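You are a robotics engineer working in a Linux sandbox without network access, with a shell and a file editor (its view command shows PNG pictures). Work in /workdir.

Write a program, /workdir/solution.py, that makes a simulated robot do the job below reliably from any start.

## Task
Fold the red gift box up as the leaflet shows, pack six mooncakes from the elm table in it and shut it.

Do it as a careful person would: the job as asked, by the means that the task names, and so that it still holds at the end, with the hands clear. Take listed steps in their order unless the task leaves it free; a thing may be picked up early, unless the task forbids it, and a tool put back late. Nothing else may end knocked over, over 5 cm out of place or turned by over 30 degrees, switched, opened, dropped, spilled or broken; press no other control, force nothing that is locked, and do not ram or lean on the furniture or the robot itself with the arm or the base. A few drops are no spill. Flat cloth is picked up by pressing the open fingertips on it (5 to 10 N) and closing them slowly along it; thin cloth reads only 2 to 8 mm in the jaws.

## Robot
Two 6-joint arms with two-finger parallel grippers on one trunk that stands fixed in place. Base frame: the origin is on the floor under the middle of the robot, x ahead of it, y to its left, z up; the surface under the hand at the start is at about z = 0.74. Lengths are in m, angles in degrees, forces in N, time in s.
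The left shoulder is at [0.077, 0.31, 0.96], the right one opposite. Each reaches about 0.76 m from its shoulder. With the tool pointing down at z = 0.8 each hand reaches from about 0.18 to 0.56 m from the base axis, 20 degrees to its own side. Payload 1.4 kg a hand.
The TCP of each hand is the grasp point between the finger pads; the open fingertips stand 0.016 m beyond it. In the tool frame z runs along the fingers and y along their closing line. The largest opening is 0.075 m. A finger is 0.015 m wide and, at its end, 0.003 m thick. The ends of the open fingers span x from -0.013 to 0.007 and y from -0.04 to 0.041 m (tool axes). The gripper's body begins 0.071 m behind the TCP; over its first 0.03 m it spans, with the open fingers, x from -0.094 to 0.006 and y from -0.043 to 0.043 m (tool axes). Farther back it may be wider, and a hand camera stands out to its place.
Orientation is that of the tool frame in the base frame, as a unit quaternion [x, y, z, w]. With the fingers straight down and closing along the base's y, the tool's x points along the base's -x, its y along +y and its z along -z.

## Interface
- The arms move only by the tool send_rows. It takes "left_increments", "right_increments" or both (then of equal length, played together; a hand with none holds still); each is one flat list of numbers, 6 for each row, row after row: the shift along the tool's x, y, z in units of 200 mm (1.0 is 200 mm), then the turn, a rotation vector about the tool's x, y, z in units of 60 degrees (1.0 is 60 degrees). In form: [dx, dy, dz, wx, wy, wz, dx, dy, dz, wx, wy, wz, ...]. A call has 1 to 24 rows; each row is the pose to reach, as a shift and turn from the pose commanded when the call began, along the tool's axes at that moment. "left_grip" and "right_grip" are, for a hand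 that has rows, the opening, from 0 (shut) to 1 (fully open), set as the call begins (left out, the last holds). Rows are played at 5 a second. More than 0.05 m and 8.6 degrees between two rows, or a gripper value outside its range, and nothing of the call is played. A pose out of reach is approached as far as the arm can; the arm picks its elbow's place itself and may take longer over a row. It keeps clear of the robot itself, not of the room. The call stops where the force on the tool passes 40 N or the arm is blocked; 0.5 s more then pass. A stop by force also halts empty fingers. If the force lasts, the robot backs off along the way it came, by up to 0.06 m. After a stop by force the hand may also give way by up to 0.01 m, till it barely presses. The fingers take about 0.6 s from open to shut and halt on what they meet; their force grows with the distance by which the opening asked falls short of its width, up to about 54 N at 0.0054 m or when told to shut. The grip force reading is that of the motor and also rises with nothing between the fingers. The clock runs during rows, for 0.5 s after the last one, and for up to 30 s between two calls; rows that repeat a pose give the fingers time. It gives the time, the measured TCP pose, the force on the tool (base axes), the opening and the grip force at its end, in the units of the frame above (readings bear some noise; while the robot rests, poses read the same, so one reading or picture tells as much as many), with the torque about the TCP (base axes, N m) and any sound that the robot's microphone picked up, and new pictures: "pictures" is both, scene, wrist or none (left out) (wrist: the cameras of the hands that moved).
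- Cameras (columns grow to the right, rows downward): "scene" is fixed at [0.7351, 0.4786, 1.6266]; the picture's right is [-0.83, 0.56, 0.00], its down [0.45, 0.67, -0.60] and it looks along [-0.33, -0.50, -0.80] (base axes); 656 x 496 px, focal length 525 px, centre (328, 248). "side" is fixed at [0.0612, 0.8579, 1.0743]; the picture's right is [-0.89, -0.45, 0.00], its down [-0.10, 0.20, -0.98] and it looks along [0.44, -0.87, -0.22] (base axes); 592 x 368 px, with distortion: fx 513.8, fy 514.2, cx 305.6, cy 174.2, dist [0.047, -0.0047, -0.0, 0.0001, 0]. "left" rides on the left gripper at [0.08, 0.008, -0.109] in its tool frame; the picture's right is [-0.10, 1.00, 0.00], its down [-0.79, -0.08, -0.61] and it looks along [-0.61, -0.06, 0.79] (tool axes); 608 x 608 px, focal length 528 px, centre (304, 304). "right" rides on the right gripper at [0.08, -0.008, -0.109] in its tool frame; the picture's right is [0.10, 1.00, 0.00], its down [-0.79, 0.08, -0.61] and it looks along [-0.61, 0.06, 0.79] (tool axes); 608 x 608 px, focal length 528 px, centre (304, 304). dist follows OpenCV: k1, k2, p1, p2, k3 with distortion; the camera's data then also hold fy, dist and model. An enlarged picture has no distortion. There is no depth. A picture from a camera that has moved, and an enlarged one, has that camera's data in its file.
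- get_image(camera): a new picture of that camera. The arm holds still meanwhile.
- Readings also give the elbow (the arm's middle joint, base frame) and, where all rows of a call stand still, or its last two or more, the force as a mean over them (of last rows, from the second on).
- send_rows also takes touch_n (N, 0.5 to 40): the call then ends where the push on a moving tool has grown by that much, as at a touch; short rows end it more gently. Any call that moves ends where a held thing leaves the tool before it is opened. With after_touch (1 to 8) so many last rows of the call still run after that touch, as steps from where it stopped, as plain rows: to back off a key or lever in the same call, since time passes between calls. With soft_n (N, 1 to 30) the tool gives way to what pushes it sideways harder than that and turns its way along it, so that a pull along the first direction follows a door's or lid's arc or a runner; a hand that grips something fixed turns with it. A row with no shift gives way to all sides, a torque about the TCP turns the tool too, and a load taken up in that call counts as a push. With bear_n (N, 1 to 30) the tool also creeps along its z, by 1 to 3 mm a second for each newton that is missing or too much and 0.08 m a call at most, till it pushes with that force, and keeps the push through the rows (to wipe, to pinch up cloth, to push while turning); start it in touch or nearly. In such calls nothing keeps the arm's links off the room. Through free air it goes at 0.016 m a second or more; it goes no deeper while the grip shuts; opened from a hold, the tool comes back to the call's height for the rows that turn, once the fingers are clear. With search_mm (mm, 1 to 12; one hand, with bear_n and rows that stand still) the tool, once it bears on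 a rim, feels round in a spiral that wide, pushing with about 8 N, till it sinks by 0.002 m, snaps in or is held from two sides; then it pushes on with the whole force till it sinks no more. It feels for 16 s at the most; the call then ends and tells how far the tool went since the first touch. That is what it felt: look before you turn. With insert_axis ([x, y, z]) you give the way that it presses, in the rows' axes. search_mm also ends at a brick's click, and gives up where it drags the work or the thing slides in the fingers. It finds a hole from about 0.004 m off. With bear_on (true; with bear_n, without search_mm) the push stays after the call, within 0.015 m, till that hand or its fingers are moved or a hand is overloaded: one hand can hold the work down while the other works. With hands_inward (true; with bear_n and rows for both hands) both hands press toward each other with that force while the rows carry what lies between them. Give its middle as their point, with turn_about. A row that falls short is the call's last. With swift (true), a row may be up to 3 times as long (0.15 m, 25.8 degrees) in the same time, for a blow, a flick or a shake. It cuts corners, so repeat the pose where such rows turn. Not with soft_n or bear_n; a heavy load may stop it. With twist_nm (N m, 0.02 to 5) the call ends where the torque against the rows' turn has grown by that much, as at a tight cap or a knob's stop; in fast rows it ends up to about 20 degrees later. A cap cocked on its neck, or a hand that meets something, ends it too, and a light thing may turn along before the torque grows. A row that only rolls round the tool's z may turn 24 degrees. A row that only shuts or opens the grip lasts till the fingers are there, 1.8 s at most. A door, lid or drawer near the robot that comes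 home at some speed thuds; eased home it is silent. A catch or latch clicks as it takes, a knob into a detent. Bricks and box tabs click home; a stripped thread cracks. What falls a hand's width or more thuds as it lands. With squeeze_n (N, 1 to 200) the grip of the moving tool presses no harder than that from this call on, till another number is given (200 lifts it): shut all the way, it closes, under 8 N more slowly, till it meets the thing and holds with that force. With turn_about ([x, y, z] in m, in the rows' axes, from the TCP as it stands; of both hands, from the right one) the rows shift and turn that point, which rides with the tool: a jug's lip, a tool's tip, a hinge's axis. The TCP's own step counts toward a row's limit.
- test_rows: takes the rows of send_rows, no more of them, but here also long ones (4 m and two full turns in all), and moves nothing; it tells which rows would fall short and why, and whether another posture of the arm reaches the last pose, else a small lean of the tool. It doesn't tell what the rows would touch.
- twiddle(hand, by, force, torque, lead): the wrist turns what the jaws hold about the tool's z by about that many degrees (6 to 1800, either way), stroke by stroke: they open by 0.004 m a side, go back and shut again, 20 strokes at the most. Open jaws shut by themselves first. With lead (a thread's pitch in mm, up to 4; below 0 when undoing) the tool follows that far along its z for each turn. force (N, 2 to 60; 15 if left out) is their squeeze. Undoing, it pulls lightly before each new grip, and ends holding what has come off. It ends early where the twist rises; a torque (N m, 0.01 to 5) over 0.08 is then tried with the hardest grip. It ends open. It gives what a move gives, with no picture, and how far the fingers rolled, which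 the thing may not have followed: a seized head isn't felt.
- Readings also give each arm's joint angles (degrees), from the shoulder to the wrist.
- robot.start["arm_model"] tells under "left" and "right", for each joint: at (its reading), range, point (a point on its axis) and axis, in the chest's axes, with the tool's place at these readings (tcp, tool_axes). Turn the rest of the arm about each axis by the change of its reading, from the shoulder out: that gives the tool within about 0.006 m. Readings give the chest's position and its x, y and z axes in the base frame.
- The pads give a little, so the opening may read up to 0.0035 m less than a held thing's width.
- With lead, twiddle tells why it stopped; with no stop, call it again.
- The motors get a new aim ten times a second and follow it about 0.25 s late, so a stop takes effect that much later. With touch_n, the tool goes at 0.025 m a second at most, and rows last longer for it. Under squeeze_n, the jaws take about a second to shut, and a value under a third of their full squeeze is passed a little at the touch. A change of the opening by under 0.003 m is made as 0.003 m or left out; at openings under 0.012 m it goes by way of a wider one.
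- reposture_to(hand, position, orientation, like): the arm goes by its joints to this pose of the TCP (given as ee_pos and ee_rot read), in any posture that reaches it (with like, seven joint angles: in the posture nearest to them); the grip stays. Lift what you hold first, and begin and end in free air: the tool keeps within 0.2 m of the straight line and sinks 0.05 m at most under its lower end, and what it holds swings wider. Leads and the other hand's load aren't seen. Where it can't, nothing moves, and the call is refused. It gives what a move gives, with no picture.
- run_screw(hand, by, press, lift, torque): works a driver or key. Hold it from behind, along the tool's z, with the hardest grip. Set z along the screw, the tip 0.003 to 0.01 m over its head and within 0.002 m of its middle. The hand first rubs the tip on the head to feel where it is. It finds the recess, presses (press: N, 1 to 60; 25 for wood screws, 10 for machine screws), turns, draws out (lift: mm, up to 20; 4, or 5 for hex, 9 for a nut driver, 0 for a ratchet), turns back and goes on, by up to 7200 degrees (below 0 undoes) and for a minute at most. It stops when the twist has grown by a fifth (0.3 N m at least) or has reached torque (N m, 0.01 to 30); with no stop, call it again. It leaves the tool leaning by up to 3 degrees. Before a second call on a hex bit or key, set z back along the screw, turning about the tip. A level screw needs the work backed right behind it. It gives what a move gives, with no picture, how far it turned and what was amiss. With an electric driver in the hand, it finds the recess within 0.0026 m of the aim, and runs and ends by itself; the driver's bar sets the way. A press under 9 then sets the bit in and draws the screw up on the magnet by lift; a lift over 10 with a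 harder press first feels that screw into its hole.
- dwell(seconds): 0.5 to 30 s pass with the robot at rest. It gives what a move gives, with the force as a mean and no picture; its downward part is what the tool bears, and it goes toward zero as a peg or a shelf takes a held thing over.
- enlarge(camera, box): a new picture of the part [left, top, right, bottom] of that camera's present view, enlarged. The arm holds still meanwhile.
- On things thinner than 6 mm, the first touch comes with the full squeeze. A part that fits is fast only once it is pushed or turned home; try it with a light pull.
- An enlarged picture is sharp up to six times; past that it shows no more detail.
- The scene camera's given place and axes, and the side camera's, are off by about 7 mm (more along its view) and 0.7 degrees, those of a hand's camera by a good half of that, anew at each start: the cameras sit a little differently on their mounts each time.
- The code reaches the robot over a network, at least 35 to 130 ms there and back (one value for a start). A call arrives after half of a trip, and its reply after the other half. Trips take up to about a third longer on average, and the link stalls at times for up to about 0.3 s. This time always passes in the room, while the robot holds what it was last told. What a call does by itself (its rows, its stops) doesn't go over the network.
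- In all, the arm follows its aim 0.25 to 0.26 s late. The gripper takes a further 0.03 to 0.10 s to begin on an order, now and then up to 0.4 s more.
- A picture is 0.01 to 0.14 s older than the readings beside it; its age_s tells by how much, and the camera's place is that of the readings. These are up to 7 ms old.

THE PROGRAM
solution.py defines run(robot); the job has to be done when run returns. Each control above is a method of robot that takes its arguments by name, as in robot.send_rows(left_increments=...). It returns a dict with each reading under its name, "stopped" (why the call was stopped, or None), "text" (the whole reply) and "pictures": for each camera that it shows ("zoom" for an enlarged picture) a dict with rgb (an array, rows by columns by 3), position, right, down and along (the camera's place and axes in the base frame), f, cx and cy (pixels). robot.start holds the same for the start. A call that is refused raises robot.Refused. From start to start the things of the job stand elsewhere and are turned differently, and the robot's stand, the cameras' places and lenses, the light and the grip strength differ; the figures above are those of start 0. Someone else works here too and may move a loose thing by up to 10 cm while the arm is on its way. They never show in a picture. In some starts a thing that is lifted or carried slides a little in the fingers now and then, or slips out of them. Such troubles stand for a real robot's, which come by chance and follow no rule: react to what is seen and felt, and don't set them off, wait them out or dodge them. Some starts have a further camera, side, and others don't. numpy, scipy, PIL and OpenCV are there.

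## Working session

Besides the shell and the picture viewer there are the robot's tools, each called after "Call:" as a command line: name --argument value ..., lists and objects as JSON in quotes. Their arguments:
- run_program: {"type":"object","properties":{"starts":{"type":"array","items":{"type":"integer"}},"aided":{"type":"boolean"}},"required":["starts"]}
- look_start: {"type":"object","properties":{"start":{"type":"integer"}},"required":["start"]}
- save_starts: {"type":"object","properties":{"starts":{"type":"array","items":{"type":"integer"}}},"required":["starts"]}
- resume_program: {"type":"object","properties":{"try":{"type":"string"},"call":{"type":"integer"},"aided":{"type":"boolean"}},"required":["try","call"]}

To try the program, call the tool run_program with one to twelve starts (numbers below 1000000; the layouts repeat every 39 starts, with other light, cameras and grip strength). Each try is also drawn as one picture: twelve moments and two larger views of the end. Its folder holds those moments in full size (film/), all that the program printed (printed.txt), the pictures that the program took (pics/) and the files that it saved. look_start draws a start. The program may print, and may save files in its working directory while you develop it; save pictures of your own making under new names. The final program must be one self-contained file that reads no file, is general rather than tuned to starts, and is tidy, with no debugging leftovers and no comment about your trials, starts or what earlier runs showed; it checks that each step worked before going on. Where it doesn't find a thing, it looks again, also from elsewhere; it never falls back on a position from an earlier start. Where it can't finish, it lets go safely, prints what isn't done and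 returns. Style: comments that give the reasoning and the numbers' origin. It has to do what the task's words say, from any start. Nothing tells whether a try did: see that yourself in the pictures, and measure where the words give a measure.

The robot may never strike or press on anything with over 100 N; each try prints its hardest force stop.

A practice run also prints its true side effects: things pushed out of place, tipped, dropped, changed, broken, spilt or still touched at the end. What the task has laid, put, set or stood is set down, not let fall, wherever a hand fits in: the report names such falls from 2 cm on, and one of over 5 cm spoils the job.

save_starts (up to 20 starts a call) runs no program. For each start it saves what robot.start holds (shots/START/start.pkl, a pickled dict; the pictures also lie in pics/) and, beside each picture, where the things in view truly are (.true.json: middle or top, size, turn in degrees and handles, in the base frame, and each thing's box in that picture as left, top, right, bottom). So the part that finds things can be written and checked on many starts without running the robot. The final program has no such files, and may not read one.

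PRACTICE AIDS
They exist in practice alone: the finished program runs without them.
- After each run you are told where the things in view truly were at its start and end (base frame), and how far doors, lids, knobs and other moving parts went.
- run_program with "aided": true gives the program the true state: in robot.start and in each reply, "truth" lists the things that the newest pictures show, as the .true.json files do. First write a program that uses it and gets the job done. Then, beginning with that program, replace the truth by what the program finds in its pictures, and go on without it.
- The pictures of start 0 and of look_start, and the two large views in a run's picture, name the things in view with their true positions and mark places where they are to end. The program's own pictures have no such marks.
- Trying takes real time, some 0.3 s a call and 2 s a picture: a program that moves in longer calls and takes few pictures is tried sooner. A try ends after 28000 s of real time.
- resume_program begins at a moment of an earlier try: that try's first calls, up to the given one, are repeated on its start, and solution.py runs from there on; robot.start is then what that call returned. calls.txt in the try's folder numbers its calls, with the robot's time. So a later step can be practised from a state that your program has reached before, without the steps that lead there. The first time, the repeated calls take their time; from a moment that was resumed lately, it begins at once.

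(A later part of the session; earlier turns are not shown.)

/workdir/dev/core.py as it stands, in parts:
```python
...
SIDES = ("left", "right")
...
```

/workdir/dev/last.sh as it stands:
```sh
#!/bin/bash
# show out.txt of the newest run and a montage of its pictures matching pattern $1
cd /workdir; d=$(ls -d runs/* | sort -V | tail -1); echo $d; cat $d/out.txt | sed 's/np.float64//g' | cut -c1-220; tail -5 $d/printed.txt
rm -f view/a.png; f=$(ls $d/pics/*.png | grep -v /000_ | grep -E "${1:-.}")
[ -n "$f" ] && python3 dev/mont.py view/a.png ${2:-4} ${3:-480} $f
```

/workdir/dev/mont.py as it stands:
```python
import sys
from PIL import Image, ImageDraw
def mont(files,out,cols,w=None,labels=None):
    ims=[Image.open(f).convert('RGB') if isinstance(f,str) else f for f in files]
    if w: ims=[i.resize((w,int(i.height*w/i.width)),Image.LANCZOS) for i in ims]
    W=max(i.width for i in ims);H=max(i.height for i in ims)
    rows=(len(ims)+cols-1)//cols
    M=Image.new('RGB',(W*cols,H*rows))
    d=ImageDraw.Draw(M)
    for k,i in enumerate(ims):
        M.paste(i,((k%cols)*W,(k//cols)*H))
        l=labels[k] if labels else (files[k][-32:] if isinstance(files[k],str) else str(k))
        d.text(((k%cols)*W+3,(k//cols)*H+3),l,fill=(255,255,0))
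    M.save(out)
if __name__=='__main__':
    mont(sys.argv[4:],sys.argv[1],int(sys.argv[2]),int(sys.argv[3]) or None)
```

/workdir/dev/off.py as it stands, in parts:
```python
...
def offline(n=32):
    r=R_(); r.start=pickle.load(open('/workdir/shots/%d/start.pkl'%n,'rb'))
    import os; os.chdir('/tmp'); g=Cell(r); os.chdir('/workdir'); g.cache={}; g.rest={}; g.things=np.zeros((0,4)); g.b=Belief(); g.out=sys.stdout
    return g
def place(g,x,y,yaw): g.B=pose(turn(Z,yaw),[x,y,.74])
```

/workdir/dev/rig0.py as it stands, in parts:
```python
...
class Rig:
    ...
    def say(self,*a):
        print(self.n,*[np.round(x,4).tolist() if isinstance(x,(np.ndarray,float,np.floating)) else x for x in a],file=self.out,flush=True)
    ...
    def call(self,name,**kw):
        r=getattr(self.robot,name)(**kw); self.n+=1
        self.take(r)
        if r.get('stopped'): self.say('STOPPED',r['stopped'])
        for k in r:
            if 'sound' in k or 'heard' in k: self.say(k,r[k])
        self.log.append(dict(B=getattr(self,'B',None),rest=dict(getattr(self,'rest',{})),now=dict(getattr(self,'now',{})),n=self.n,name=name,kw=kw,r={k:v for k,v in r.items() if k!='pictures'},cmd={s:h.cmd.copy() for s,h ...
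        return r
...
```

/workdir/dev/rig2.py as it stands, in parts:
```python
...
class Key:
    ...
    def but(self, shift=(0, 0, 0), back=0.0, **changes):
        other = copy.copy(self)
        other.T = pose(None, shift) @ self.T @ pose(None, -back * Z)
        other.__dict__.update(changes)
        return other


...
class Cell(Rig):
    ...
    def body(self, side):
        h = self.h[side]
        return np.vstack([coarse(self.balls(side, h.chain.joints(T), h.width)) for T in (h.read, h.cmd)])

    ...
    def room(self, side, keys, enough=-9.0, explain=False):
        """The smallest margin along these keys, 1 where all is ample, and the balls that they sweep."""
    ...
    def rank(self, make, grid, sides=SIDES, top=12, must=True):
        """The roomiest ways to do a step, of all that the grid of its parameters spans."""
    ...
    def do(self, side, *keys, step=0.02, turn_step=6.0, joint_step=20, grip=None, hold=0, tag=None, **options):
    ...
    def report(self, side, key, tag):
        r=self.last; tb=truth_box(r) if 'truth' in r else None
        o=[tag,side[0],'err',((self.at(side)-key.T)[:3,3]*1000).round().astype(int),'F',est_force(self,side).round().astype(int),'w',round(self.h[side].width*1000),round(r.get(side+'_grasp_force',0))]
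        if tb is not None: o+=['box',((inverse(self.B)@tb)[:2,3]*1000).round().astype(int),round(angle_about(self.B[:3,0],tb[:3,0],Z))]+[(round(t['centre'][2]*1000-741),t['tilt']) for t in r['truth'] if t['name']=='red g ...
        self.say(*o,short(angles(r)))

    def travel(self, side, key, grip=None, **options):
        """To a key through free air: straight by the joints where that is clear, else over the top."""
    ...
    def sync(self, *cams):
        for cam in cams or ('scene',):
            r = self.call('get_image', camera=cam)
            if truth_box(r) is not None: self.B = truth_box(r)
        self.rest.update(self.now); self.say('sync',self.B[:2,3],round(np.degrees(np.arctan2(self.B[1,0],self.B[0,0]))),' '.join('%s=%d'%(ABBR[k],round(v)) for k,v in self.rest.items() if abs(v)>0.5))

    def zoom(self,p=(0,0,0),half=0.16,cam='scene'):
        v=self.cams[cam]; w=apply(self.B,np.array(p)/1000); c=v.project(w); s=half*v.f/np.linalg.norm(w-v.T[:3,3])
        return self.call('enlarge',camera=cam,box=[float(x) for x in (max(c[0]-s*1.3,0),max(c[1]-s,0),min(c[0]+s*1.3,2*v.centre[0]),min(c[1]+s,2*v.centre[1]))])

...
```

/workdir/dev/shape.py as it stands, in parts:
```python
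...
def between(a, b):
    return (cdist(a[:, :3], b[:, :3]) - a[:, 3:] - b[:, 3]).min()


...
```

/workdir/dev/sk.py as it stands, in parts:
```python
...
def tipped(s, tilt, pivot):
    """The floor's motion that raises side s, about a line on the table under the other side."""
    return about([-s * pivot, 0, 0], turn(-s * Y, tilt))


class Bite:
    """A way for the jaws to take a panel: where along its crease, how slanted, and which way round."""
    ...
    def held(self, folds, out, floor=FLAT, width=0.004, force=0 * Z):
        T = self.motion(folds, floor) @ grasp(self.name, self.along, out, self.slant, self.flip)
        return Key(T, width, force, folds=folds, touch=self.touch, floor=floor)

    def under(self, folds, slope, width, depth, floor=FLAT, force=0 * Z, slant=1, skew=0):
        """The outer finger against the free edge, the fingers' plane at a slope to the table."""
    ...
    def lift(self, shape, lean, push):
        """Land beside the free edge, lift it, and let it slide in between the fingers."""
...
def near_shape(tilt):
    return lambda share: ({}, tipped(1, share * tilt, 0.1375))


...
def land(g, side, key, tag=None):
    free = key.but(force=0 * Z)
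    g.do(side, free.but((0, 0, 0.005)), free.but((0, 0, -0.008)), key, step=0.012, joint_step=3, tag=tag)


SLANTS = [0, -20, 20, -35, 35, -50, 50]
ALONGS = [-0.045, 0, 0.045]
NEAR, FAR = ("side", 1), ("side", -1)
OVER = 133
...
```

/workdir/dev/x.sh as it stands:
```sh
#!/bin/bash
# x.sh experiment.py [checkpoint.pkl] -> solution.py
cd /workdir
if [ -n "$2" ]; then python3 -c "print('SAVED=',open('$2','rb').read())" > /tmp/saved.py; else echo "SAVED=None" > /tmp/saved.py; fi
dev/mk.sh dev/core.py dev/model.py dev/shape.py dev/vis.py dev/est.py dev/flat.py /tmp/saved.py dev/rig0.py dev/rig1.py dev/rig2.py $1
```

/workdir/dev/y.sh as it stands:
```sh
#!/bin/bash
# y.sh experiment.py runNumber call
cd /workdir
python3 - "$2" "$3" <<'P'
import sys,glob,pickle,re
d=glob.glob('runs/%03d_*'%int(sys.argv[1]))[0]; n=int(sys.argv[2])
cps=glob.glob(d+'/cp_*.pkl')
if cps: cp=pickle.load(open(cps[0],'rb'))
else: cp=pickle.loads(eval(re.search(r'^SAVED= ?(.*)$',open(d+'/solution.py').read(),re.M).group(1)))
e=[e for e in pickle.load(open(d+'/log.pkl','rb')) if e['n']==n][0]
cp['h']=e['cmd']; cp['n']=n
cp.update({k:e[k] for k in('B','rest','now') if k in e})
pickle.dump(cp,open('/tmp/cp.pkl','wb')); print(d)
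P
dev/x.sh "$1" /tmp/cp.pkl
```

```bash
cd /workdir; cat dev/sk.py dev/off.py dev/e23.py; grep -n "def side_lift" -A 75 runs/049_start32/solution.py | head -110
```

```text
LENGTH = {"side": 0.041, "inner": 0.0401, "flap": 0.0325, "wing": 0.033}
FLAT = np.eye(4)


def kind(name):
    return name if isinstance(name, str) else name[0]


def tipped(s, tilt, pivot):
    """The floor's motion that raises side s, about a line on the table under the other side."""
    return about([-s * pivot, 0, 0], turn(-s * Y, tilt))


class Bite:
    """A way for the jaws to take a panel: where along its crease, how slanted, and which way round."""

    def __init__(self, name, along, slant, flip):
        self.name, self.along, self.slant, self.flip = name, along, slant, flip
        self.axis, self.length = PANELS[name][2], LENGTH.get(kind(name))
        self.touch = tuple(lineage(name)[:2]) + ("floor",)[:len(lineage(name)) == 1]

    def motion(self, folds, floor):
        return floor @ fold(folds)[self.name]

    def held(self, folds, out, floor=FLAT, width=0.004, force=0 * Z):
        T = self.motion(folds, floor) @ grasp(self.name, self.along, out, self.slant, self.flip)
        return Key(T, width, force, folds=folds, touch=self.touch, floor=floor)

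    def under(self, folds, slope, width, depth, floor=FLAT, force=0 * Z, slant=1, skew=0):
        """The outer finger against the free edge, the fingers' plane at a slope to the table."""
        edge = apply(self.motion(folds, floor), on_panel(self.name, self.along, self.length, -CARD / 2))
        R = turn(self.axis, slope) @ turn(np.cross(Z, self.axis), skew * np.sign(self.slant))
        axes = R @ grasp(self.name, 0, 0, slant * self.slant, self.flip)[:3, :3]
        # A slanted finger stands on a corner of its end.
        depth = depth - 0.004 * abs(np.sin(np.radians(slant * self.slant)))
        tip = edge - depth * R @ np.cross(Z, self.axis)
        return Key(pose(axes, tip + R @ Z * width / 2), width, force, -self.flip * Y * width / 2, folds, self.touch, floor)

    def lift(self, shape, lean, push):
        """Land beside the free edge, lift it, and let it slide in between the fingers."""
        def edge(share):
            return apply(self.motion(*shape(share)), on_panel(self.name, self.along, self.length))

        clear = 0.024 / edge(1)[2]
        keys = []
        for share, width, depth, slant, skew in ((0, 70, 0, 0, -6), (0.8 * clear, 60, 0, 0, -6), (clear, 60, 0, 1, -6),
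                                                 (clear + 0.06, 45, 0, 1, 5), (0.7, 30, 0, 1, 2), (1, 19, 0, 1, 0), (1, 19, 24, 1, 0)):
            folds, floor = shape(share)
            rise = (edge(share + 0.01) - edge(share))
            force = push * unit(np.cross(self.axis, rise))
            keys.append(self.under(folds, 83 - (lean - 7) * share ** 2, width * MM, depth * MM, floor, force, slant, skew))
        beside = keys[0].but(0.012 * np.cross(Z, self.axis), force=-6 * Z)
        return [beside.but(0.045 * Z, force=0 * Z), beside, keys[0].but(force=keys[0].force - 4 * Z)] + keys[1:]


def near_shape(tilt):
    return lambda share: ({}, tipped(1, share * tilt, 0.1375))


def far_shape(tilt):
    return lambda share: ({NEAR: OVER - tilt * (1 - share)}, tipped(-1, share * tilt, 0.0964))


def front_shape(share):
    return {"front": 32 * share, "rim": 10 * share, "inner": 8 * share}, FLAT


def lid_shape(share):
    return {"back": 26 * share, "lid": 17 * share, "flap": 3 * share}, FLAT


def from_above(name, depth, lean, flip):
    """A bite on an ear or a wing from the end of its crease that is uppermost once it stands."""
    axis = PANELS[name][2]
    sign, top = (name[1] * axis[0], 0.0176) if "ear" in name[0] else (axis[1], 0.054)
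    return Bite(name, sign * (top - depth), -sign * (90 - lean), flip)


def pressing(g, side, point, tilt, swing, roll, force, states=(({}, FLAT),)):
    """A shut hand bearing on the flat card or the table, leaning back toward its own shoulder."""
    out = point - apply(inverse(g.B), g.h[side].chain.point[0])
    azimuth = np.degrees(np.arctan2(out[1], out[0])) + swing
    R = aim(heading(azimuth, tilt), -heading(azimuth + roll))
    T = pose(R, point + 0.004 * Z * np.hypot(*R[2, :2]))
    return [Key(T, 0, force, folds=folds, touch=("floor", ("side", 1), ("side", -1)), floor=floor) for folds, floor in states]


def land(g, side, key, tag=None):
    free = key.but(force=0 * Z)
    g.do(side, free.but((0, 0, 0.005)), free.but((0, 0, -0.008)), key, step=0.012, joint_step=3, tag=tag)


SLANTS = [0, -20, 20, -35, 35, -50, 50]
ALONGS = [-0.045, 0, 0.045]
NEAR, FAR = ("side", 1), ("side", -1)
OVER = 133


def other(side):
    return SIDES[side == "left"]


def pair(first, second):
    """The roomiest two of two rankings that leave room between the arms as well."""
    best = None
    for a, b in itertools.product(first, second):
        if a[1] != b[1] and (best is None or min(a[0], b[0]) > best[0]):
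            score = min(a[0], b[0], between(a[4], b[4]) / 0.1)
            if best is None or score > best[0]:
                best = score, a, b
    return best or (-9, None, None)


# offline Cell for reach studies
import pickle,sys,time
SAVED=None
for f in 'core model shape vis est flat rig0 rig1 rig2 sk'.split(): exec(open('/workdir/dev/%s.py'%f).read())
class R_: pass
def offline(n=32):
    r=R_(); r.start=pickle.load(open('/workdir/shots/%d/start.pkl'%n,'rb'))
    import os; os.chdir('/tmp'); g=Cell(r); os.chdir('/workdir'); g.cache={}; g.rest={}; g.things=np.zeros((0,4)); g.b=Belief(); g.out=sys.stdout
    return g
def place(g,x,y,yaw): g.B=pose(turn(Z,yaw),[x,y,.74])


def work(g):
    def near(tl, *how):
        keys = side_lift(Bite(NEAR, *how), *tl, 0.1375)
        return [keys[2], keys[-2], keys[4], keys[0]]
    found = g.rank(near, [[(30, 30)], [0, -0.03, 0.03], [-30, 30], [1, -1]])
    states = [({}, FLAT), ({}, tipped(1, 30, 0.1375))]
    stops = g.rank(lambda y, *v: pressing(g, 'left', np.array([-0.145, y, 0]), *v, 2 * X - 9 * Z, states),
                   [[0,-.03], [5, 20, 35], [-60,-35, 0, 35], [0, -90, 90]], ["left"], top=70)
    score, n, stop = pair(found, stops); g.say(score, n[:3], stop[:3]); stop = stop[3][0]
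    side = n[1]; second = other(side); near = Bite(NEAR, *n[2][1:])
    g.travel(second, stop.but(0.05 * Z, force=0 * Z, touch=()))
    land(g, second, stop, 'stop')
    take_edge(g, side, side_lift(near, 30, 30, 0.1375))
    g.do(second, stop.but(force=0 * Z), stop.but(0.07 * Z, force=0 * Z))
    g.do(side, near.held({NEAR: 50}, 0.017, tipped(1, 15, 0.1375)), near.held({NEAR: 80}, 0.017, force=-3*Z), tag='lowered', pictures='wrist')
1025:def side_lift(bite, tilt, lean, pivot, folds=lambda tilt: {}, push=4.0):
1026-    """Land beside a side's edge, tip the blank up by it and let it slide in between the fingers."""
1027-    s, keys = bite.name[1], []
1028-    for share, width, depth, slant, skew in ((0, 70, 0, 0, -6), (0, 70, 0, 0, -6), (0.15, 60, 0, 0, -6), (0.2, 60, 0, 1, -6), (0.3, 50, 0, 1, 5),
1029-                                (2 / 3, 30, 0, 1, 0), (1, 17, 0, 1, 0), (1, 17, 20, 1, 0)):
1030-        floor = tipped(s, share * tilt, pivot)
1031-        slope = 83 - (lean - 7) * share ** 2
1032-        keys.append(bite.under(folds(share * tilt), slope, width * MM, depth * MM, floor, -s * push * floor[:3, 0], slant, skew))
1033-    keys[0] = keys[0].but(s * 0.012 * X, force=-6 * Z)
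1034-    keys[1] = keys[1].but(force=keys[1].force - 4 * Z)
1035-    return [keys[0].but(0.05 * Z, force=0 * Z)] + keys
1036-
1037-
1038-def pressing(g, side, point, tilt, swing, roll, force, states=(({}, FLAT),)):
1039-    """A shut hand bearing on the flat card or the table, leaning back toward its own shoulder."""
1040-    out = point - apply(inverse(g.B), g.h[side].chain.point[0])
1041-    azimuth = np.degrees(np.arctan2(out[1], out[0])) + swing
1042-    R = aim(heading(azimuth, tilt), -heading(azimuth + roll))
1043-    T = pose(R, point + 0.004 * Z * np.hypot(*R[2, :2]))
1044-    return [Key(T, 0, force, folds=folds, touch=("floor", ("side", 1), ("side", -1)), floor=floor) for folds, floor in states]
1045-
1046-
1047-def land(g, side, key, tag=None):
1048-    free = key.but(force=0 * Z)
1049-    g.do(side, free.but((0, 0, 0.005)), free.but((0, 0, -0.008)), key, step=0.012, joint_step=3, tag=tag)
1050-
1051-
1052-SLANTS = [0, -20, 20, -35, 35, -50, 50]
1053-ALONGS = [-0.045, 0, 0.045]
1054-NEAR, FAR = ("side", 1), ("side", -1)
1055-OVER = 133
1056-
1057-
1058-def other(side):
1059-    return SIDES[side == "left"]
1060-
1061-
1062-def pair(first, second):
1063-    """The roomiest two of two rankings that leave room between the arms as well."""
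1064-    best = None
1065-    for a, b in itertools.product(first, second):
1066-        if a[1] != b[1] and (best is None or min(a[0], b[0]) > best[0]):
1067-            score = min(a[0], b[0], between(a[4], b[4]) / 0.1)
1068-            if best is None or score > best[0]:
1069-                best = score, a, b
1070-    return best or (-9, None, None)
1071-
1072-
1073-def far_folds(tilt):
1074-    return lambda t: {NEAR: OVER - tilt + t}
1075-
1076-
1077-def plan_sides(g):
1078-    def far(tl, *how):
1079-        bite = Bite(FAR, *how)
1080-        keys = side_lift(bite, *tl, 0.0964, far_folds(tl[0]))
1081-        return [keys[2], keys[-2], bite.held({FAR: OVER, NEAR: 80}, 0.017), bite.held({FAR: 90, NEAR: 90}, 0.017)]
1082-
1083-    def near(tl, *how):
1084-        bite = Bite(NEAR, *how)
1085-        keys = side_lift(bite, *tl, 0.1375)
1086-        return [keys[2], keys[-2], keys[3]]
1087-
1088-    def keep(*how):
1089-        bite = Bite(NEAR, *how)
1090-        return [bite.held({NEAR: OVER}, 0.017, tipped(-1, 59, 0.0964)), bite.held({NEAR: 74}, 0.017)]
1091-
1092-    best = None
1093-    for side in SIDES:
1094-        fars = g.rank(far, [[(55, 10), (63, 2)], ALONGS, SLANTS, [1, -1]], [other(side)], must=False)
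1095-        keeps = g.rank(keep, [ALONGS, SLANTS[:5], [1, -1]], [side], top=30, must=False) if fars else []
1096-        for k in keeps:
1097-            nears = g.rank(lambda tl: near(tl, *k[2]), [[(25, 40), (35, 30), (45, 20)]], [side], must=False)
1098-            score, _, f = pair([k], fars)
1099-            if nears and (best is None or min(score, nears[0][0]) > best[0]):
1100-                best = min(score, nears[0][0]), nears[0], k, f
```

View /workdir/start0/pics/000_scene.png

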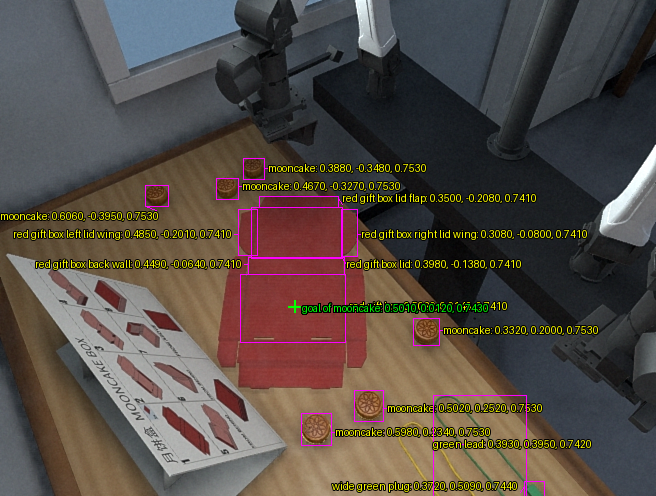

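```bash
cd /workdir; cat runs/049_start32/out.txt | cut -c1-220; ls runs/049_start32 runs/049_start32/pics; grep -n "def take_edge" -A 14 runs/049_start32/solution.py; cat dev/tab.py; cat shots/32/pics/*scene.true.json | head -c 1500
```

```text
10 0.9201 (np.float64(1.1349373671289287), 'right', [(30, 30), -0.03, 30, -1]) (np.float64(1.155960432031293), 'left', [-0.03, 35, -60, 0])
12 stop l err [3, 0, -2] F [2, 0, -9] w 0 46 box [0, 1] 0 (0, 0) 
14 landed r err [2, -2, 5] F [-2, 0, -8] w 70 0 box [0, 1] 0 (0, 0) 
15 touch r err [2, -1, 5] F [-5, 0, -6] w 70 2 box [0, 1] 0 (0, 0) 
16 lift r err [-7, 4, -3] F [-3, -1, 2] w 60 1 box [-7, 4] 1 (6, 2) 
17 lift r err [-8, 4, 0] F [-2, -1, 0] w 60 2 box [-8, 5] 1 (15, 6) 
18 lift r err [-9, 6, -1] F [-2, -1, 0] w 50 1 box [-9, 6] 1 (21, 9) 
19 lift r err [-8, 8, -1] F [-2, -1, 0] w 30 0 box [-16, 7] 2 (47, 20) bw=-1
20 lift r err [-10, 8, -3] F [1, 1, 2] w 18 0 box [-25, 8] 3 (69, 30) ls=1 rs=2
21 lift r err [-6, 6, 1] F [-2, -1, -2] w 18 0 box [-25, 9] 3 (67, 29) bw=-1 ls=1 rs=2
23 pinch r err [-7, 3, 2] F [0, 0, 0] w 2 60 box [-20, 8] 2 (63, 27) ls=3 rs=30
25 lowered r err [-3, 2, 8] F [-1, -4, -10] w 2 60 box [-7, 10] 1 (2, 1) bw=1 lbe=1 ls=1 rs=78
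25 real 74 cpu 3
25 checkpoint end call 25
runs/049_start32:
calls.txt
cp_end.pkl
film
film.png
log.pkl
out.txt
pics
printed.txt
solution.py

runs/049_start32/pics:
032_right.json
032_right.png
033_right.json
033_right.png
035_right.json
035_right.png
1111:def take_edge(g, side, keys):
1112-    g.travel(side, keys[0])
1113-    land(g, side, keys[1], 'landed')
1114-    g.do(side, keys[2], step=0.008, joint_step=3, tag='touch')
1115-    for key in keys[3:]:
1116-        g.do(side, key, grip=key.width, step=0.012, turn_step=4, joint_step=5, tag='lift')
1117-    g.call('get_image', camera=side)
1118-    g.do(side, key.but(force=key.force / 2), grip=0, squeeze_n=200, hold=3, tag='pinch', pictures='wrist')
1119-
1120-
1121-def let_go(g, side, key):
1122-    g.do(side, key, grip=0.03, hold=2)
1123-    g.do(side, key.but(0.06 * Z, back=0.02), step=0.03)
1124-
1125-
import json,glob,pickle
import numpy as np
for s in range(40):
    th={}
    cakes=set()
    for f in glob.glob(f'shots/{s}/pics/*.true.json'):
        for t in json.load(open(f))['things']:
            if t['name']=='mooncake': cakes.add(tuple(t['centre'][:2])); cs=t['size']
            else: th[t['name']]=t
    st=pickle.load(open(f'shots/{s}/start.pkl','rb'))
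    b=th['red gift box']
    print(s,b['centre'],b['size'],b['yaw'],th['red gift box inside']['size'],len(cakes),cs,list(st['pictures'].keys())[3:],np.round(st['pictures']['scene']['position'],2),st['pictures']['scene']['f'],st['pictures']['scene']['rgb'].shape[:2],st['pictures']['left']['f'],st['pictures']['left']['rgb'].shape[:2])
    print('     ',sorted(cakes), [k for k in th if 'gift' not in k])
{"time_s": 0.0, "things": [{"name": "red gift box", "centre": [0.422, 0.037, 0.741], "size": [0.193, 0.148, 0.003], "yaw": -179.0, "tilt": 0, "foot_top_z": [0.74, 0.743], "box": [266, 243, 406, 354]}, {"name": "mooncake", "centre": [0.487, -0.297, 0.753], "size": [0.048, 0.048, 0.026], "yaw": -10.0, "tilt": 0, "foot_top_z": [0.74, 0.766], "box": [191, 192, 216, 216]}, {"name": "red gift box inside", "top": [0.422, 0.035, 0.743], "size": [0.166, 0.111], "yaw": -179.0}, {"name": "mooncake", "centre": [0.638, -0.2, 0.753], "size": [0.048, 0.048, 0.026], "yaw": 44.0, "tilt": 0, "foot_top_z": [0.74, 0.766], "box": [144, 257, 173, 284]}, {"name": "mooncake", "centre": [0.501, 0.286, 0.753], "size": [0.048, 0.048, 0.026], "yaw": -73.0, "tilt": 0, "foot_top_z": [0.74, 0.766], "box": [388, 406, 421, 442]}, {"name": "mooncake", "centre": [0.642, 0.145, 0.753], "size": [0.048, 0.048, 0.026], "yaw": 20.0, "tilt": 0, "foot_top_z": [0.74, 0.766], "box": [252, 393, 285, 428]}, {"name": "mooncake", "centre": [0.407, -0.313, 0.753], "size": [0.048, 0.048, 0.026], "yaw": -39.0, "tilt": 0, "foot_top_z": [0.74, 0.766], "box": [221, 171, 245, 194]}, {"name": "mooncake", "centre": [0.353, 0.274, 0.753], "size": [0.048, 0.048, 0.026], "yaw": -104.0, "tilt": 0, "foot_top_z": [0.74, 0.766], "box": [451, 345, 482, 377]}, {"name": "red gift box right lid wing", "centre": [0.317, -0.152, 0.741], "handles":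 [[0.308, -0.161, 0.741]], "moves": "turns", "axis": [-0.02, 1.0, 0.0], "pivot": [0.333, -0.149, 0.
```

```bash
cd /workdir
cat > /tmp/t.py <<'E'
exec(open('/workdir/dev/off.py').read())
g=offline()
def near(tl,*how):
    b=Bite(NEAR,*how); k=b.lift(near_shape(tl[0]),tl[1],4)
    return [b.held({NEAR:OVER},.017,force=-4*Z),k[2],k[-2],k[4],b.held({NEAR:65},.017,tipped(-1,22,.0964)),b.held({NEAR:90},.017)]
def far(tl,*how):
    b=Bite(FAR,*how); t,slope=tl
    return [b.under({NEAR:65},slope,.07,.03,tipped(-1,22,.0964)).but(.012*-X),b.under({NEAR:43+t},slope,.025,.022,tipped(-1,t,.0964),3*X),b.held({NEAR:79,FAR:OVER},.017,force=-4*Z),b.held({NEAR:79,FAR:90},.017)]
for x in (.36,.40,.44,.48,.52):
  for yaw in (150,165,180,195,210):
    place(g,x,.02,yaw); o=[]
    for s in SIDES:
        f=g.rank(near,[[(25,38),(35,28)],ALONGS,[-20,20,-35,35,-50,50],[1,-1]],[s],top=1,must=False)
        o.append('N%s %s'%(s[0],'%5.2f %-24s'%(f[0][0],str(f[0][2][1:]).replace(' ','')) if f else ' '*30))
    for s in SIDES:
        f=g.rank(far,[[(40,85),(45,95),(50,105)],ALONGS,SLANTS,[1,-1]],[s],top=1,must=False)
        o.append('F%s %s'%(s[0],'%5.2f %-28s'%(f[0][0],str(f[0][2]).replace(' ','')) if f else ' '*34))
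    print(x,yaw,*o)
E
time python3 /tmp/t.py
```

```text
0.36 150 Nl -0.15 [0,-50,1]                Nr -1.54 [0.045,20,-1]            Fl  1.15 [(45,95),0.045,20,-1]        Fr  1.20 [(40,85),0,-20,1]           
0.36 165 Nl -1.21 [0.045,-35,-1]           Nr                                Fl  1.17 [(45,95),0.045,20,-1]        Fr  1.20 [(40,85),0,-20,1]           
0.36 180 Nl                                Nr                                Fl  1.19 [(45,95),0.045,20,-1]        Fr  1.18 [(45,95),0,-20,1]           
0.36 195 Nl                                Nr -1.31 [-0.045,35,1]            Fl  1.20 [(45,95),0.045,20,-1]        Fr  1.16 [(45,95),0,-20,1]           
0.36 210 Nl -1.38 [0.045,20,1]             Nr -0.24 [-0.045,35,1]            Fl  1.20 [(40,85),0.045,20,-1]        Fr  1.11 [(50,105),0.045,-20,1]      
0.4 150 Nl -0.41 [-0.045,-35,-1]          Nr -1.06 [0.045,20,-1]            Fl  0.75 [(45,95),0.045,35,-1]        Fr  1.20 [(45,95),0,-20,1]           
0.4 165 Nl -0.16 [0.045,-35,-1]           Nr                                Fl  1.17 [(45,95),0,35,-1]            Fr  1.19 [(45,95),0,-20,1]           
0.4 180 Nl -1.14 [0,-50,1]                Nr                                Fl  1.18 [(45,95),0,20,-1]            Fr  1.17 [(45,95),0.045,-20,1]       
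0.4 195 Nl -0.87 [-0.045,-20,1]           Nr -0.49 [-0.045,50,-1]           Fl  1.19 [(45,95),0,20,-1]            Fr  1.08 [(45,95),0,-35,1]           
0.4 210 Nl  0.33 [-0.045,-20,1]           Nr -0.63 [0.045,35,1]             Fl  1.20 [(40,85),0,20,-1]            Fr                                   
0.44 150 Nl                                Nr -0.31 [0,20,-1]                Fl                                    Fr  1.17 [(40,85),0.045,-20,1]       
0.44 165 Nl -0.19 [0,-50,1]                Nr -0.65 [0.045,35,-1]            Fl  0.25 [(45,95),-0.045,35,-1]       Fr  1.17 [(45,95),0.045,-20,1]       
0.44 180 Nl  0.34 [0,-35,1]                Nr -0.60 [0,50,-1]                Fl  1.16 [(45,95),0,35,-1]            Fr  1.08 [(45,95),0,-35,1]           
0.44 195 Nl  0.46 [-0.045,-35,1]           Nr -0.09 [0,50,-1]                Fl  1.18 [(40,85),0,35,-1]            Fr                                   
0.44 210 Nl  1.11 [0,-20,1]                Nr                                Fl  1.20 [(45,95),0,20,-1]            Fr                                   
0.48 150 Nl                                Nr  0.46 [-0.045,20,-1]           Fl                                    Fr  1.17 [(45,95),0.045,-20,1]       
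0.48 165 Nl -1.40 [-0.045,-35,-1]          Nr  0.71 [0,35,-1]                Fl                                    Fr  1.08 [(45,95),0,-35,1]           
0.48 180 Nl  0.23 [0,-50,1]                Nr -0.02 [0,50,-1]                Fl  0.84 [(45,95),-0.045,35,-1]       Fr -0.98 [(45,95),0,-35,-1]          
0.48 195 Nl  1.12 [-0.045,-35,1]           Nr                                Fl  1.16 [(45,95),0,35,-1]            Fr                                   
0.48 210 Nl  1.18 [0.045,-20,1]            Nr                                Fl  1.20 [(40,85),0,35,-1]            Fr                                   
0.52 150 Nl                                Nr  1.00 [-0.045,35,-1]           Fl                                    Fr  1.08 [(45,95),0,-35,1]           
0.52 165 Nl                                Nr  1.00 [-0.045,35,-1]           Fl                                    Fr  0.78 [(45,95),0.045,-35,1]       
0.52 180 Nl  0.11 [0,-50,1]                Nr -0.02 [-0.045,50,-1]           Fl                                    Fr                                   
0.52 195 Nl  0.99 [0.045,-35,1]            Nr                                Fl  1.00 [(45,95),-0.045,35,-1]       Fr                                   
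0.52 210 Nl  1.13 [0.045,-20,1]            Nr                                Fl  1.16 [(45,95),0,35,-1]            Fr                                   
real	1m23.737s
user	1m23.524s
sys	0m0.216s
```

```bash
cd /workdir; cat > /tmp/t.py <<'E'
exec(open('/workdir/dev/off.py').read())
g=offline()
print(g.h['left'].chain.range.round())
def over(*how):
    b=Bite(NEAR,*how)
    return [b.held({NEAR:OVER},.017,force=-4*Z),b.held({NEAR:80},.017)]
def lift(tl,*how):
    b=Bite(NEAR,*how); k=b.lift(near_shape(tl[0]),tl[1],4)
    return [k[2],k[-2],k[4],b.held({NEAR:85},.017)]
def handle(e,*how):
    b=Bite(NEAR,*how)
    return [b.held({NEAR:e+22},.017,tipped(-1,22,.0964)),b.held({NEAR:80},.017)]
for x in (.36,.40,.44,.48,.52):
  for yaw in (150,180,210):
    place(g,x,.02,yaw); o=[]
    for s in SIDES:
        f=g.rank(over,[ALONGS,SLANTS,[1,-1]],[s],top=1,must=False)
        o.append('O%s %s'%(s[0],'%5.2f %-16s %-14s'%(f[0][0],str(f[0][2]).replace(' ',''),g.room(s,f[0][3],explain=True)[1][0]) if f else ' '*37))
    for s in SIDES:
        f=g.rank(lift,[[(25,38),(35,28)],ALONGS,[-30,30],[1,-1]],[s],top=1,must=False)
        o.append('L%s %s'%(s[0],'%5.2f %-16s'%(f[0][0],str(f[0][2][1:]).replace(' ','')) if f else ' '*22))
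    for s in SIDES:
        f=g.rank(handle,[[45],ALONGS,SLANTS,[1,-1]],[s],top=1,must=False)
        o.append('H%s %s'%(s[0],'%5.2f %-16s'%(f[0][0],str(f[0][2][1:]).replace(' ','')) if f else ' '*22))
    print(x,yaw,*o)
E
time python3 /tmp/t.py
```

```text
[[-148.  173.]
 [ -88.  118.]
 [   2.  175.]
 [ -88.   88.]
 [   2.  178.]
 [-118.  118.]]
0.36 150 Ol  0.09 [-0.045,-20,-1]  joints         Or  1.13 [0.045,20,-1]    trunk          Ll  1.08 [0.045,-30,1]    Lr  0.81 [0.045,30,-1]    Hl  0.02 [0.045,-35,-1]   Hr -1.47 [0.045,20,-1]   
0.36 180 Ol  1.13 [-0.045,-20,1]   joints         Or  1.13 [0,20,-1]        joints         Ll  1.12 [-0.045,-30,1]   Lr  1.16 [0.045,30,-1]    Hl                        Hr                       
0.36 210 Ol  1.14 [0,0,1]          joints         Or -0.04 [0,35,1]         lid            Ll  0.75 [-0.045,-30,1]   Lr  1.12 [0,30,-1]        Hl -1.13 [0.045,20,1]     Hr  0.05 [-0.045,50,-1]  
0.4 150 Ol -0.30 [-0.045,-35,-1]  joints         Or  1.20 [0,20,-1]        trunk          Ll  1.13 [0,-30,1]        Lr  1.16 [0,30,-1]        Hl  0.28 [0,-50,1]        Hr -0.69 [0,0,-1]        
0.4 180 Ol  1.12 [-0.045,-35,1]   ('side', 1)    Or  1.13 [0,35,-1]        joints         Ll  1.15 [-0.045,-30,1]   Lr  1.18 [0.045,30,-1]    Hl -0.58 [0.045,35,1]     Hr -0.58 [-0.045,-35,-1] 
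0.4 210 Ol  1.20 [-0.045,-20,1]   ('back ear', 1) Or -0.63 [0.045,35,1]     joints         Ll  1.17 [-0.045,-30,1]   Lr  1.15 [0.045,30,-1]    Hl  0.67 [-0.045,-20,1]   Hr  0.37 [0,50,-1]       
0.44 150 Ol                                       Or  1.20 [0,35,-1]        joints         Ll  1.16 [0,-30,1]        Lr  1.14 [0,30,-1]        Hl  0.79 [0.045,20,1]     Hr  1.10 [0.045,20,-1]   
0.44 180 Ol  1.11 [-0.045,-35,1]   joints         Or  1.11 [0,35,-1]        joints         Ll  1.17 [-0.045,-30,1]   Lr  1.20 [0.045,30,-1]    Hl  1.06 [0.045,20,1]     Hr -0.03 [0,-20,-1]      
0.44 210 Ol  1.20 [0,-20,1]        joints         Or                                       Ll  1.19 [0,-30,1]        Lr  1.18 [0.045,30,-1]    Hl  1.20 [-0.045,-20,1]   Hr  0.69 [0,20,1]        
0.48 150 Ol                                       Or  1.20 [0,35,-1]        joints         Ll  1.19 [-0.045,-30,1]   Lr  1.12 [-0.045,30,-1]   Hl  1.03 [0.045,20,1]     Hr  1.19 [0.045,20,-1]   
0.48 180 Ol  0.23 [0,-50,1]        inner          Or  0.24 [0,50,-1]        lid            Ll  1.20 [-0.045,-30,1]   Lr  1.20 [0,30,-1]        Hl  1.18 [0,0,1]          Hr  1.12 [0.045,35,-1]   
0.48 210 Ol  1.20 [0,-35,1]        joints         Or                                       Ll  1.16 [0,-30,1]        Lr  1.20 [0,30,-1]        Hl  1.20 [-0.045,-20,1]   Hr  1.07 [-0.045,-20,-1] 
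0.52 150 Ol                                       Or  1.19 [0,35,-1]        joints         Ll  1.20 [-0.045,-30,1]   Lr  1.12 [-0.045,30,-1]   Hl  1.10 [0,-35,1]        Hr  1.20 [0,20,-1]       
0.52 180 Ol  0.11 [0,-50,1]        joints         Or  0.07 [-0.045,50,-1]   joints         Ll  1.20 [0,-30,1]        Lr  1.19 [0,30,-1]        Hl  1.20 [0,0,1]          Hr  1.20 [0,0,-1]        
0.52 210 Ol  1.20 [0,-35,1]        joints         Or                                       Ll  1.12 [0.045,-30,1]    Lr  1.20 [0.045,30,-1]    Hl  1.20 [-0.045,-20,1]   Hr  1.12 [0,0,-1]        
real	0m20.975s
user	0m20.840s
sys	0m0.212s
```

```bash
cd /workdir; cat >> dev/sk.py <<'E'
def take_edge(g, side, keys):
    g.travel(side, keys[0])
    land(g, side, keys[1], 'landed')
    g.do(side, keys[2], step=0.008, joint_step=3, tag='touch')
    for key in keys[3:]:
        g.do(side, key, grip=key.width, step=0.012, turn_step=4, joint_step=5, tag='lift')
    g.do(side, key.but(force=key.force / 2), grip=0, squeeze_n=200, hold=3, tag='pinch')


def let_go(g, side, key, width=0.03):
    g.do(side, key, grip=width, hold=2)
    g.do(side, key.but(0.04 * Z, back=0.04), step=0.03)


def arc(bite, start, end, out, folds={}, force=-4 * Z):
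    count = int(np.ceil(abs(end - start) / 20))
    return [bite.held({**folds, bite.name: a}, out, force=force) for a in np.linspace(start, end, count + 1)[1:]]


def wait(g, seconds, side=None, key=None):
    g.call('dwell', seconds=seconds)
E
cat > dev/e24.py <<'E'
def work(g):
    g.sync()
    near = Bite(NEAR, -0.03, 30, -1)
    keys = arc(near, 80, OVER, 0.017)
    g.say(g.room('right', keys, explain=True))
    g.do('right', *keys, tag='over')
    wait(g, 7); g.do('right', keys[-1], tag='held')
    for e in (80, 70, 62, 55):
        k = near.held({NEAR: e}, 0.017, force=-2*Z)
        g.say(g.room('right', [k], explain=True))
        g.do('right', k, tag='e%d' % e, pictures='none')
        g.call('get_image', camera='scene'); g.report('right', k, 'seen')
    wait(g, 10); g.call('get_image', camera='scene'); g.report('right', k, 'later')
    def far(tl, *how):
        b = Bite(FAR, *how); t, slope = tl
        return [b.under({NEAR: 55+t}, slope, .07, .02, tipped(-1, t, .0964)).but(.012*-X), b.under({NEAR: 55+t+20}, slope+5, .025, .022, tipped(-1, t+20, .0964), 3*X), b.held({NEAR: 79, FAR: OVER}, .017, force=-4*Z), b.held({NEAR: 79, FAR: 90}, .017)]
    for tl in ((10, 80), (15, 85), (20, 90)):
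        f = g.rank(lambda *h: far(tl, *h), [ALONGS, SLANTS, [1, -1]], ['left'], must=False)
        g.say(tl, [(round(a[0], 2), a[2], round(between(a[4], g.body('right'))*1000)) for a in f[:4]])
    g.zoom()
E
dev/y.sh "dev/sk.py dev/e24.py" 49 25
```

```text
runs/049_start32
```

Call:
resume_program --try "049_start32" --call 25 --aided true

```text
start 32: the program ran to its end; ended at 90 s after 15 calls; force stops 0; side effects: cake box right side is still touched; picture: runs/050_start32/film.png
truly, at the start (base frame, m): red gift box middle [0.422, 0.037, 0.741], turned -179.0 degrees; mooncake middle [0.487, -0.297, 0.753], turned -10.0 degrees; red gift box inside top [0.422, 0.035, 0.743], turned -179.0 degrees; mooncake middle [0.638, -0.2, 0.753], turned 44.0 degrees; mooncake middle [0.501, 0.286, 0.753], turned -73.0 degrees; mooncake middle [0.642, 0.145, 0.753], turned 20.0 degrees; mooncake middle [0.407, -0.313, 0.753], turned -39.0 degrees; mooncake middle [0.353, 0.274, 0.753], turned -104.0 degrees; red gift box right lid wing middle [0.317, -0.152, 0.741], turned to 0.0 degrees (shut 90.0, open 0.0); red gift box right back ear middle [0.306, -0.059, 0.741], turned to 0.0 degrees (shut 90.0, open 0.0); red gift box lid middle [0.425, -0.147, 0.741], turned to 0.0 degrees (shut 90.0, open 0.0); red gift box back wall middle [0.423, -0.058, 0.741], turned to -0.0 degrees (shut 90.0, open 0.0); red gift box right side middle [0.305, 0.035, 0.741], turned to 0.0 degrees (shut 90.0, open 0.0); red gift box lid flap middle [0.426, -0.233, 0.741], turned to 0.0 degrees (shut 90.0, open 0.0); green lead middle [0.393, 0.445, 0.742]; wide green plug middle [0.372, 0.559, 0.744], turned -107.0 degrees
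truly, at the end (base frame, m): red gift box middle [0.437, 0.027, 0.742], turned -176.0 degrees; mooncake middle [0.487, -0.297, 0.753], turned -10.0 degrees; red gift box inside top [0.437, 0.025, 0.744], turned -176.0 degrees; mooncake middle [0.638, -0.2, 0.753], turned 44.0 degrees; mooncake middle [0.501, 0.286, 0.753], turned -73.0 degrees; mooncake middle [0.642, 0.145, 0.753], turned 20.0 degrees; mooncake middle [0.407, -0.313, 0.753], turned -39.0 degrees; mooncake middle [0.353, 0.274, 0.753], turned -104.0 degrees; red gift box right side middle [0.328, 0.02, 0.759], turned to 53.5 degrees (shut 90.0, open 0.0); red gift box right back ear middle [0.334, -0.074, 0.757], turned to -1.4 degrees (shut 90.0, open 0.0); red gift box left side middle [0.553, 0.035, 0.743], turned to 1.3 degrees (shut 90.0, open 0.0); red gift box left front ear middle [0.547, 0.131, 0.744], turned to 0.0 degrees (shut 90.0, open 0.0); red gift box right front ear middle [0.322, 0.116, 0.76], turned to 0.0 degrees (shut 90.0, open 0.0); red gift box back wall middle [0.443, -0.068, 0.742], turned to 0.6 degrees (shut 90.0, open 0.0); red gift box left back ear middle [0.559, -0.059, 0.742], turned to 1.4 degrees (shut 90.0, open 0.0); red gift box right lid wing middle [0.342, -0.167, 0.742], turned to 0.0 degrees (shut 90.0, open 0.0)
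truly, parts that move: red gift box right lid wing turns from 90 (shut) to 0 (open) degrees: 0 at the start, 0 to 0 on the way, 0 at the end; red gift box right back ear turns from 90 (shut) to 0 (open) degrees: 0 at the start, -3.8 to 0 on the way, -1.4 at the end; red gift box lid turns from 90 (shut) to 0 (open) degrees: 0 at the start, 0 to 0 on the way, 0 at the end; red gift box back wall turns from 90 (shut) to 0 (open) degrees: -0 at the start, -1.3 to 3 on the way, 0.6 at the end; red gift box right side turns from 90 (shut) to 0 (open) degrees: 0 at the start, 0 to 131.9 on the way, 53.5 at the end; red gift box lid flap turns from 90 (shut) to 0 (open) degrees: 0 at the start, 0 to 0 on the way, 0 at the end; red gift box right front ear turns from 90 (shut) to 0 (open) degrees: 0 at the start, 0 to 0 on the way, 0 at the end; red gift box left side turns from 90 (shut) to 0 (open) degrees: 0 at the start, 0 to 2.7 on the way, 1.3 at the end
```

```bash
cd /workdir; dev/last.sh zoom 1 700
```

```text
runs/050_start32
26 sync [0.429, 0.028] -178 bw=1 rs=78 ls=1 lbe=1
26 ((0.48), ('joints', 2))
27 over r err [-2, -6, 9] F [1, 1, -6] w 2 59 box [-4, 6] -2 (4, 3) bw=3 ls=1 rbe=-4 rs=131
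29 held r err [-2, -6, 9] F [1, 0, -6] w 2 60 box [-4, 6] -2 (4, 3) bw=3 ls=1 rbe=-4 rs=132
29 ((1.48), ('joints', 0))
30 e80 r err [2, -7, 10] F [-3, -2, -9] w 2 60 box [0, 1] 1 (3, 2) bw=2 lbe=2 ls=1 rbe=-1 rs=80
31 seen r err [2, -7, 10] F [-3, -2, -9] w 2 0 box [0, 1] 1 (3, 2) bw=2 lbe=2 ls=1 rbe=-1 rs=80
31 ((1.13), ('joints', 0))
32 e70 r err [1, -6, 9] F [-4, -3, -10] w 2 60 box [-2, 0] 2 (3, 2) bw=2 lbe=2 ls=1 rbe=-1 rs=70
33 seen r err [1, -6, 9] F [-4, -3, -10] w 2 0 box [-2, 0] 2 (3, 2) bw=2 lbe=2 ls=1 rbe=-1 rs=70
33 ((0.46), ('trunk', 0))
34 e62 r err [-3, -6, 8] F [-3, -2, -7] w 2 60 box [-7, 1] 1 (2, 1) bw=1 lbe=1 ls=1 rbe=-1 rs=61
35 seen r err [-3, -6, 8] F [-3, -2, -7] w 2 0 box [-7, 1] 1 (2, 1) bw=1 lbe=1 ls=1 rbe=-1 rs=61
35 ((-0.41), ('trunk', 0))
36 e55 r err [-3, -6, 8] F [-3, -1, -6] w 2 60 box [-7, 1] 2 (1, 1) bw=1 lbe=1 ls=1 rbe=-1 rs=54
37 seen r err [-3, -6, 8] F [-3, -1, -6] w 2 0 box [-7, 1] 2 (1, 1) bw=1 lbe=1 ls=1 rbe=-1 rs=54
39 later r err [-3, -6, 8] F [-3, -1, -6] w 2 0 box [-8, 1] 2 (1, 1) bw=1 lbe=1 ls=1 rbe=-1 rs=54
39 (10, 80) [((1.0), [-0.045, 35, -1], 86), ((0.24), [0, 50, -1], 79), ((0.19), [0, 20, 1], 65), ((0.13), [-0.045, 20, 1], 80)]
39 (15, 85) [((1.13), [0, 35, -1], 63), ((1.0), [-0.045, 35, -1], 86), ((0.8), [-0.045, 20, -1], 70), ((0.61), [0.045, 35, -1], 46)]
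39 (20, 90) [((1.17), [0, 35, -1], 63), ((1.15), [-0.045, 20, -1], 70), ((1.12), [0.045, 35, -1], 46), ((1.0), [-0.045, 35, -1], 86)]
40 real 60 cpu 2
40 checkpoint end call 40
```

```bash
cd /workdir; cat > dev/e25.py <<'E'
def work(g):
    g.sync()
    near = Bite(NEAR, -0.03, 30, -1)
    def look(tag):
        g.call('get_image', camera='scene'); g.report('right', k, tag)
    k = near.held({NEAR: 65}, 0.025)
    g.do('right', k, grip=0.06, hold=2); look('open')
    wait(g, 5); look('5s')
    k = near.held({NEAR: 70}, 0.020)
    g.do('right', k, grip=0, hold=4, tag='pinch')
    for e in (50, 40, 30):
        k = near.held({NEAR: e}, 0.020).but(.003*Z)
        g.do('right', k, hold=1); look('e%d'%e)
    wait(g, 8); look('8s')
    k = near.held({NEAR: 60}, 0.020)
    g.do('right', k, grip=0.06, hold=2); look('open')
E
dev/y.sh "dev/sk.py dev/e25.py" 50 40
```

```text
runs/050_start32
```

Call:
resume_program --try "050_start32" --call 40 --aided true

```text
start 32: the program ran to its end; ended at 102 s after 12 calls; force stops 0; side effects: cake box right side is still touched; picture: runs/051_start32/film.png
truly, at the start (base frame, m): red gift box middle [0.422, 0.037, 0.741], turned -179.0 degrees; mooncake middle [0.487, -0.297, 0.753], turned -10.0 degrees; red gift box inside top [0.422, 0.035, 0.743], turned -179.0 degrees; mooncake middle [0.638, -0.2, 0.753], turned 44.0 degrees; mooncake middle [0.501, 0.286, 0.753], turned -73.0 degrees; mooncake middle [0.642, 0.145, 0.753], turned 20.0 degrees; mooncake middle [0.407, -0.313, 0.753], turned -39.0 degrees; mooncake middle [0.353, 0.274, 0.753], turned -104.0 degrees; red gift box right lid wing middle [0.317, -0.152, 0.741], turned to 0.0 degrees (shut 90.0, open 0.0); red gift box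 right back ear middle [0.306, -0.059, 0.741], turned to 0.0 degrees (shut 90.0, open 0.0); red gift box lid middle [0.425, -0.147, 0.741], turned to 0.0 degrees (shut 90.0, open 0.0); red gift box back wall middle [0.423, -0.058, 0.741], turned to -0.0 degrees (shut 90.0, open 0.0); red gift box right side middle [0.305, 0.035, 0.741], turned to 0.0 degrees (shut 90.0, open 0.0); red gift box lid flap middle [0.426, -0.233, 0.741], turned to 0.0 degrees (shut 90.0, open 0.0); green lead middle [0.393, 0.445, 0.742]; wide green plug middle [0.372, 0.559, 0.744], turned -107.0 degrees
truly, at the end (base frame, m): red gift box middle [0.439, 0.029, 0.744], turned -176.0 degrees; mooncake middle [0.487, -0.297, 0.753], turned -10.0 degrees; red gift box inside top [0.439, 0.027, 0.745], turned -176.0 degrees; mooncake middle [0.638, -0.2, 0.753], turned 44.0 degrees; mooncake middle [0.501, 0.286, 0.753], turned -73.0 degrees; mooncake middle [0.642, 0.145, 0.753], turned 20.0 degrees; mooncake middle [0.407, -0.313, 0.753], turned -39.0 degrees; mooncake middle [0.353, 0.274, 0.753], turned -104.0 degrees; red gift box right side middle [0.327, 0.02, 0.755], turned to 40.6 degrees (shut 90.0, open 0.0); red gift box right back ear middle [0.334, -0.073, 0.755], turned to -1.4 degrees (shut 90.0, open 0.0); red gift box left side middle [0.556, 0.038, 0.747], turned to 1.2 degrees (shut 90.0, open 0.0); red gift box left front ear middle [0.548, 0.134, 0.746], turned to 0.1 degrees (shut 90.0, open 0.0); red gift box back wall middle [0.447, -0.065, 0.744], turned to -0.4 degrees (shut 90.0, open 0.0); red gift box right front ear middle [0.32, 0.117, 0.754], turned to 0.0 degrees (shut 90.0, open 0.0); red gift box right lid wing middle [0.347, -0.166, 0.742], turned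 to 0.0 degrees (shut 90.0, open 0.0); red gift box left back ear middle [0.563, -0.056, 0.748], turned to 1.3 degrees (shut 90.0, open 0.0)
truly, parts that move: red gift box right lid wing turns from 90 (shut) to 0 (open) degrees: 0 at the start, 0 to 0 on the way, 0 at the end; red gift box right back ear turns from 90 (shut) to 0 (open) degrees: 0 at the start, -3.8 to 0 on the way, -1.4 at the end; red gift box lid turns from 90 (shut) to 0 (open) degrees: 0 at the start, 0 to 0 on the way, 0 at the end; red gift box back wall turns from 90 (shut) to 0 (open) degrees: -0 at the start, -0.5 to 3 on the way, -0.4 at the end; red gift box right side turns from 90 (shut) to 0 (open) degrees: 0 at the start, 0 to 131.9 on the way, 40.6 at the end; red gift box lid flap turns from 90 (shut) to 0 (open) degrees: 0 at the start, 0 to 0 on the way, 0 at the end; red gift box left side turns from 90 (shut) to 0 (open) degrees: 1.3 at the start, 1.2 to 1.3 on the way, 1.2 at the end; red gift box left front ear turns from 90 (shut) to 0 (open) degrees: 0 at the start, 0 to 0.1 on the way, 0.1 at the end
```

```bash
cd /workdir; dev/last.sh zzz 1 700; tail -5 runs/050_start32/calls.txt | cut -c1-150
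```

```text
runs/051_start32
41 sync [0.437, 0.027] -176 rbe=-1 bw=1 rs=54 ls=1 lbe=1
43 open r err [1, 4, -3] F [1, 0, 2] w 60 0 box [1, 0] 0 (1, 0) lbe=1 ls=1 rbe=-1 rs=62
45 5s r err [1, 4, -3] F [1, 0, 2] w 60 0 box [1, 0] 0 (1, 0) lbe=1 ls=1 rbe=-1 rs=62
46 pinch r err [-3, 0, 4] F [-1, -1, -3] w 2 60 box [-4, -3] 1 (1, 0) lbe=1 ls=1 rbe=-1 rs=69
48 e50 r err [-1, -1, 2] F [0, 0, 0] w 2 0 box [-4, -2] 1 (1, 0) lbe=1 ls=1 rbe=-1 rs=50
50 e40 r err [0, -1, 3] F [-2, 0, -1] w 2 0 box [-2, -2] 1 (4, 2) lbe=1 ls=1 rbe=-1 rs=42
51 SHORT ["row 1 (row 1: the arm would meet the robot's body; short by 0.003 m and 5.0 degrees)"]
52 real 19 cpu 1
52 checkpoint end call 52
36 78.3 s send_rows
37 78.3 s get_image
38 88.9 s dwell
39 89.0 s get_image
40 89.8 s enlarge
```

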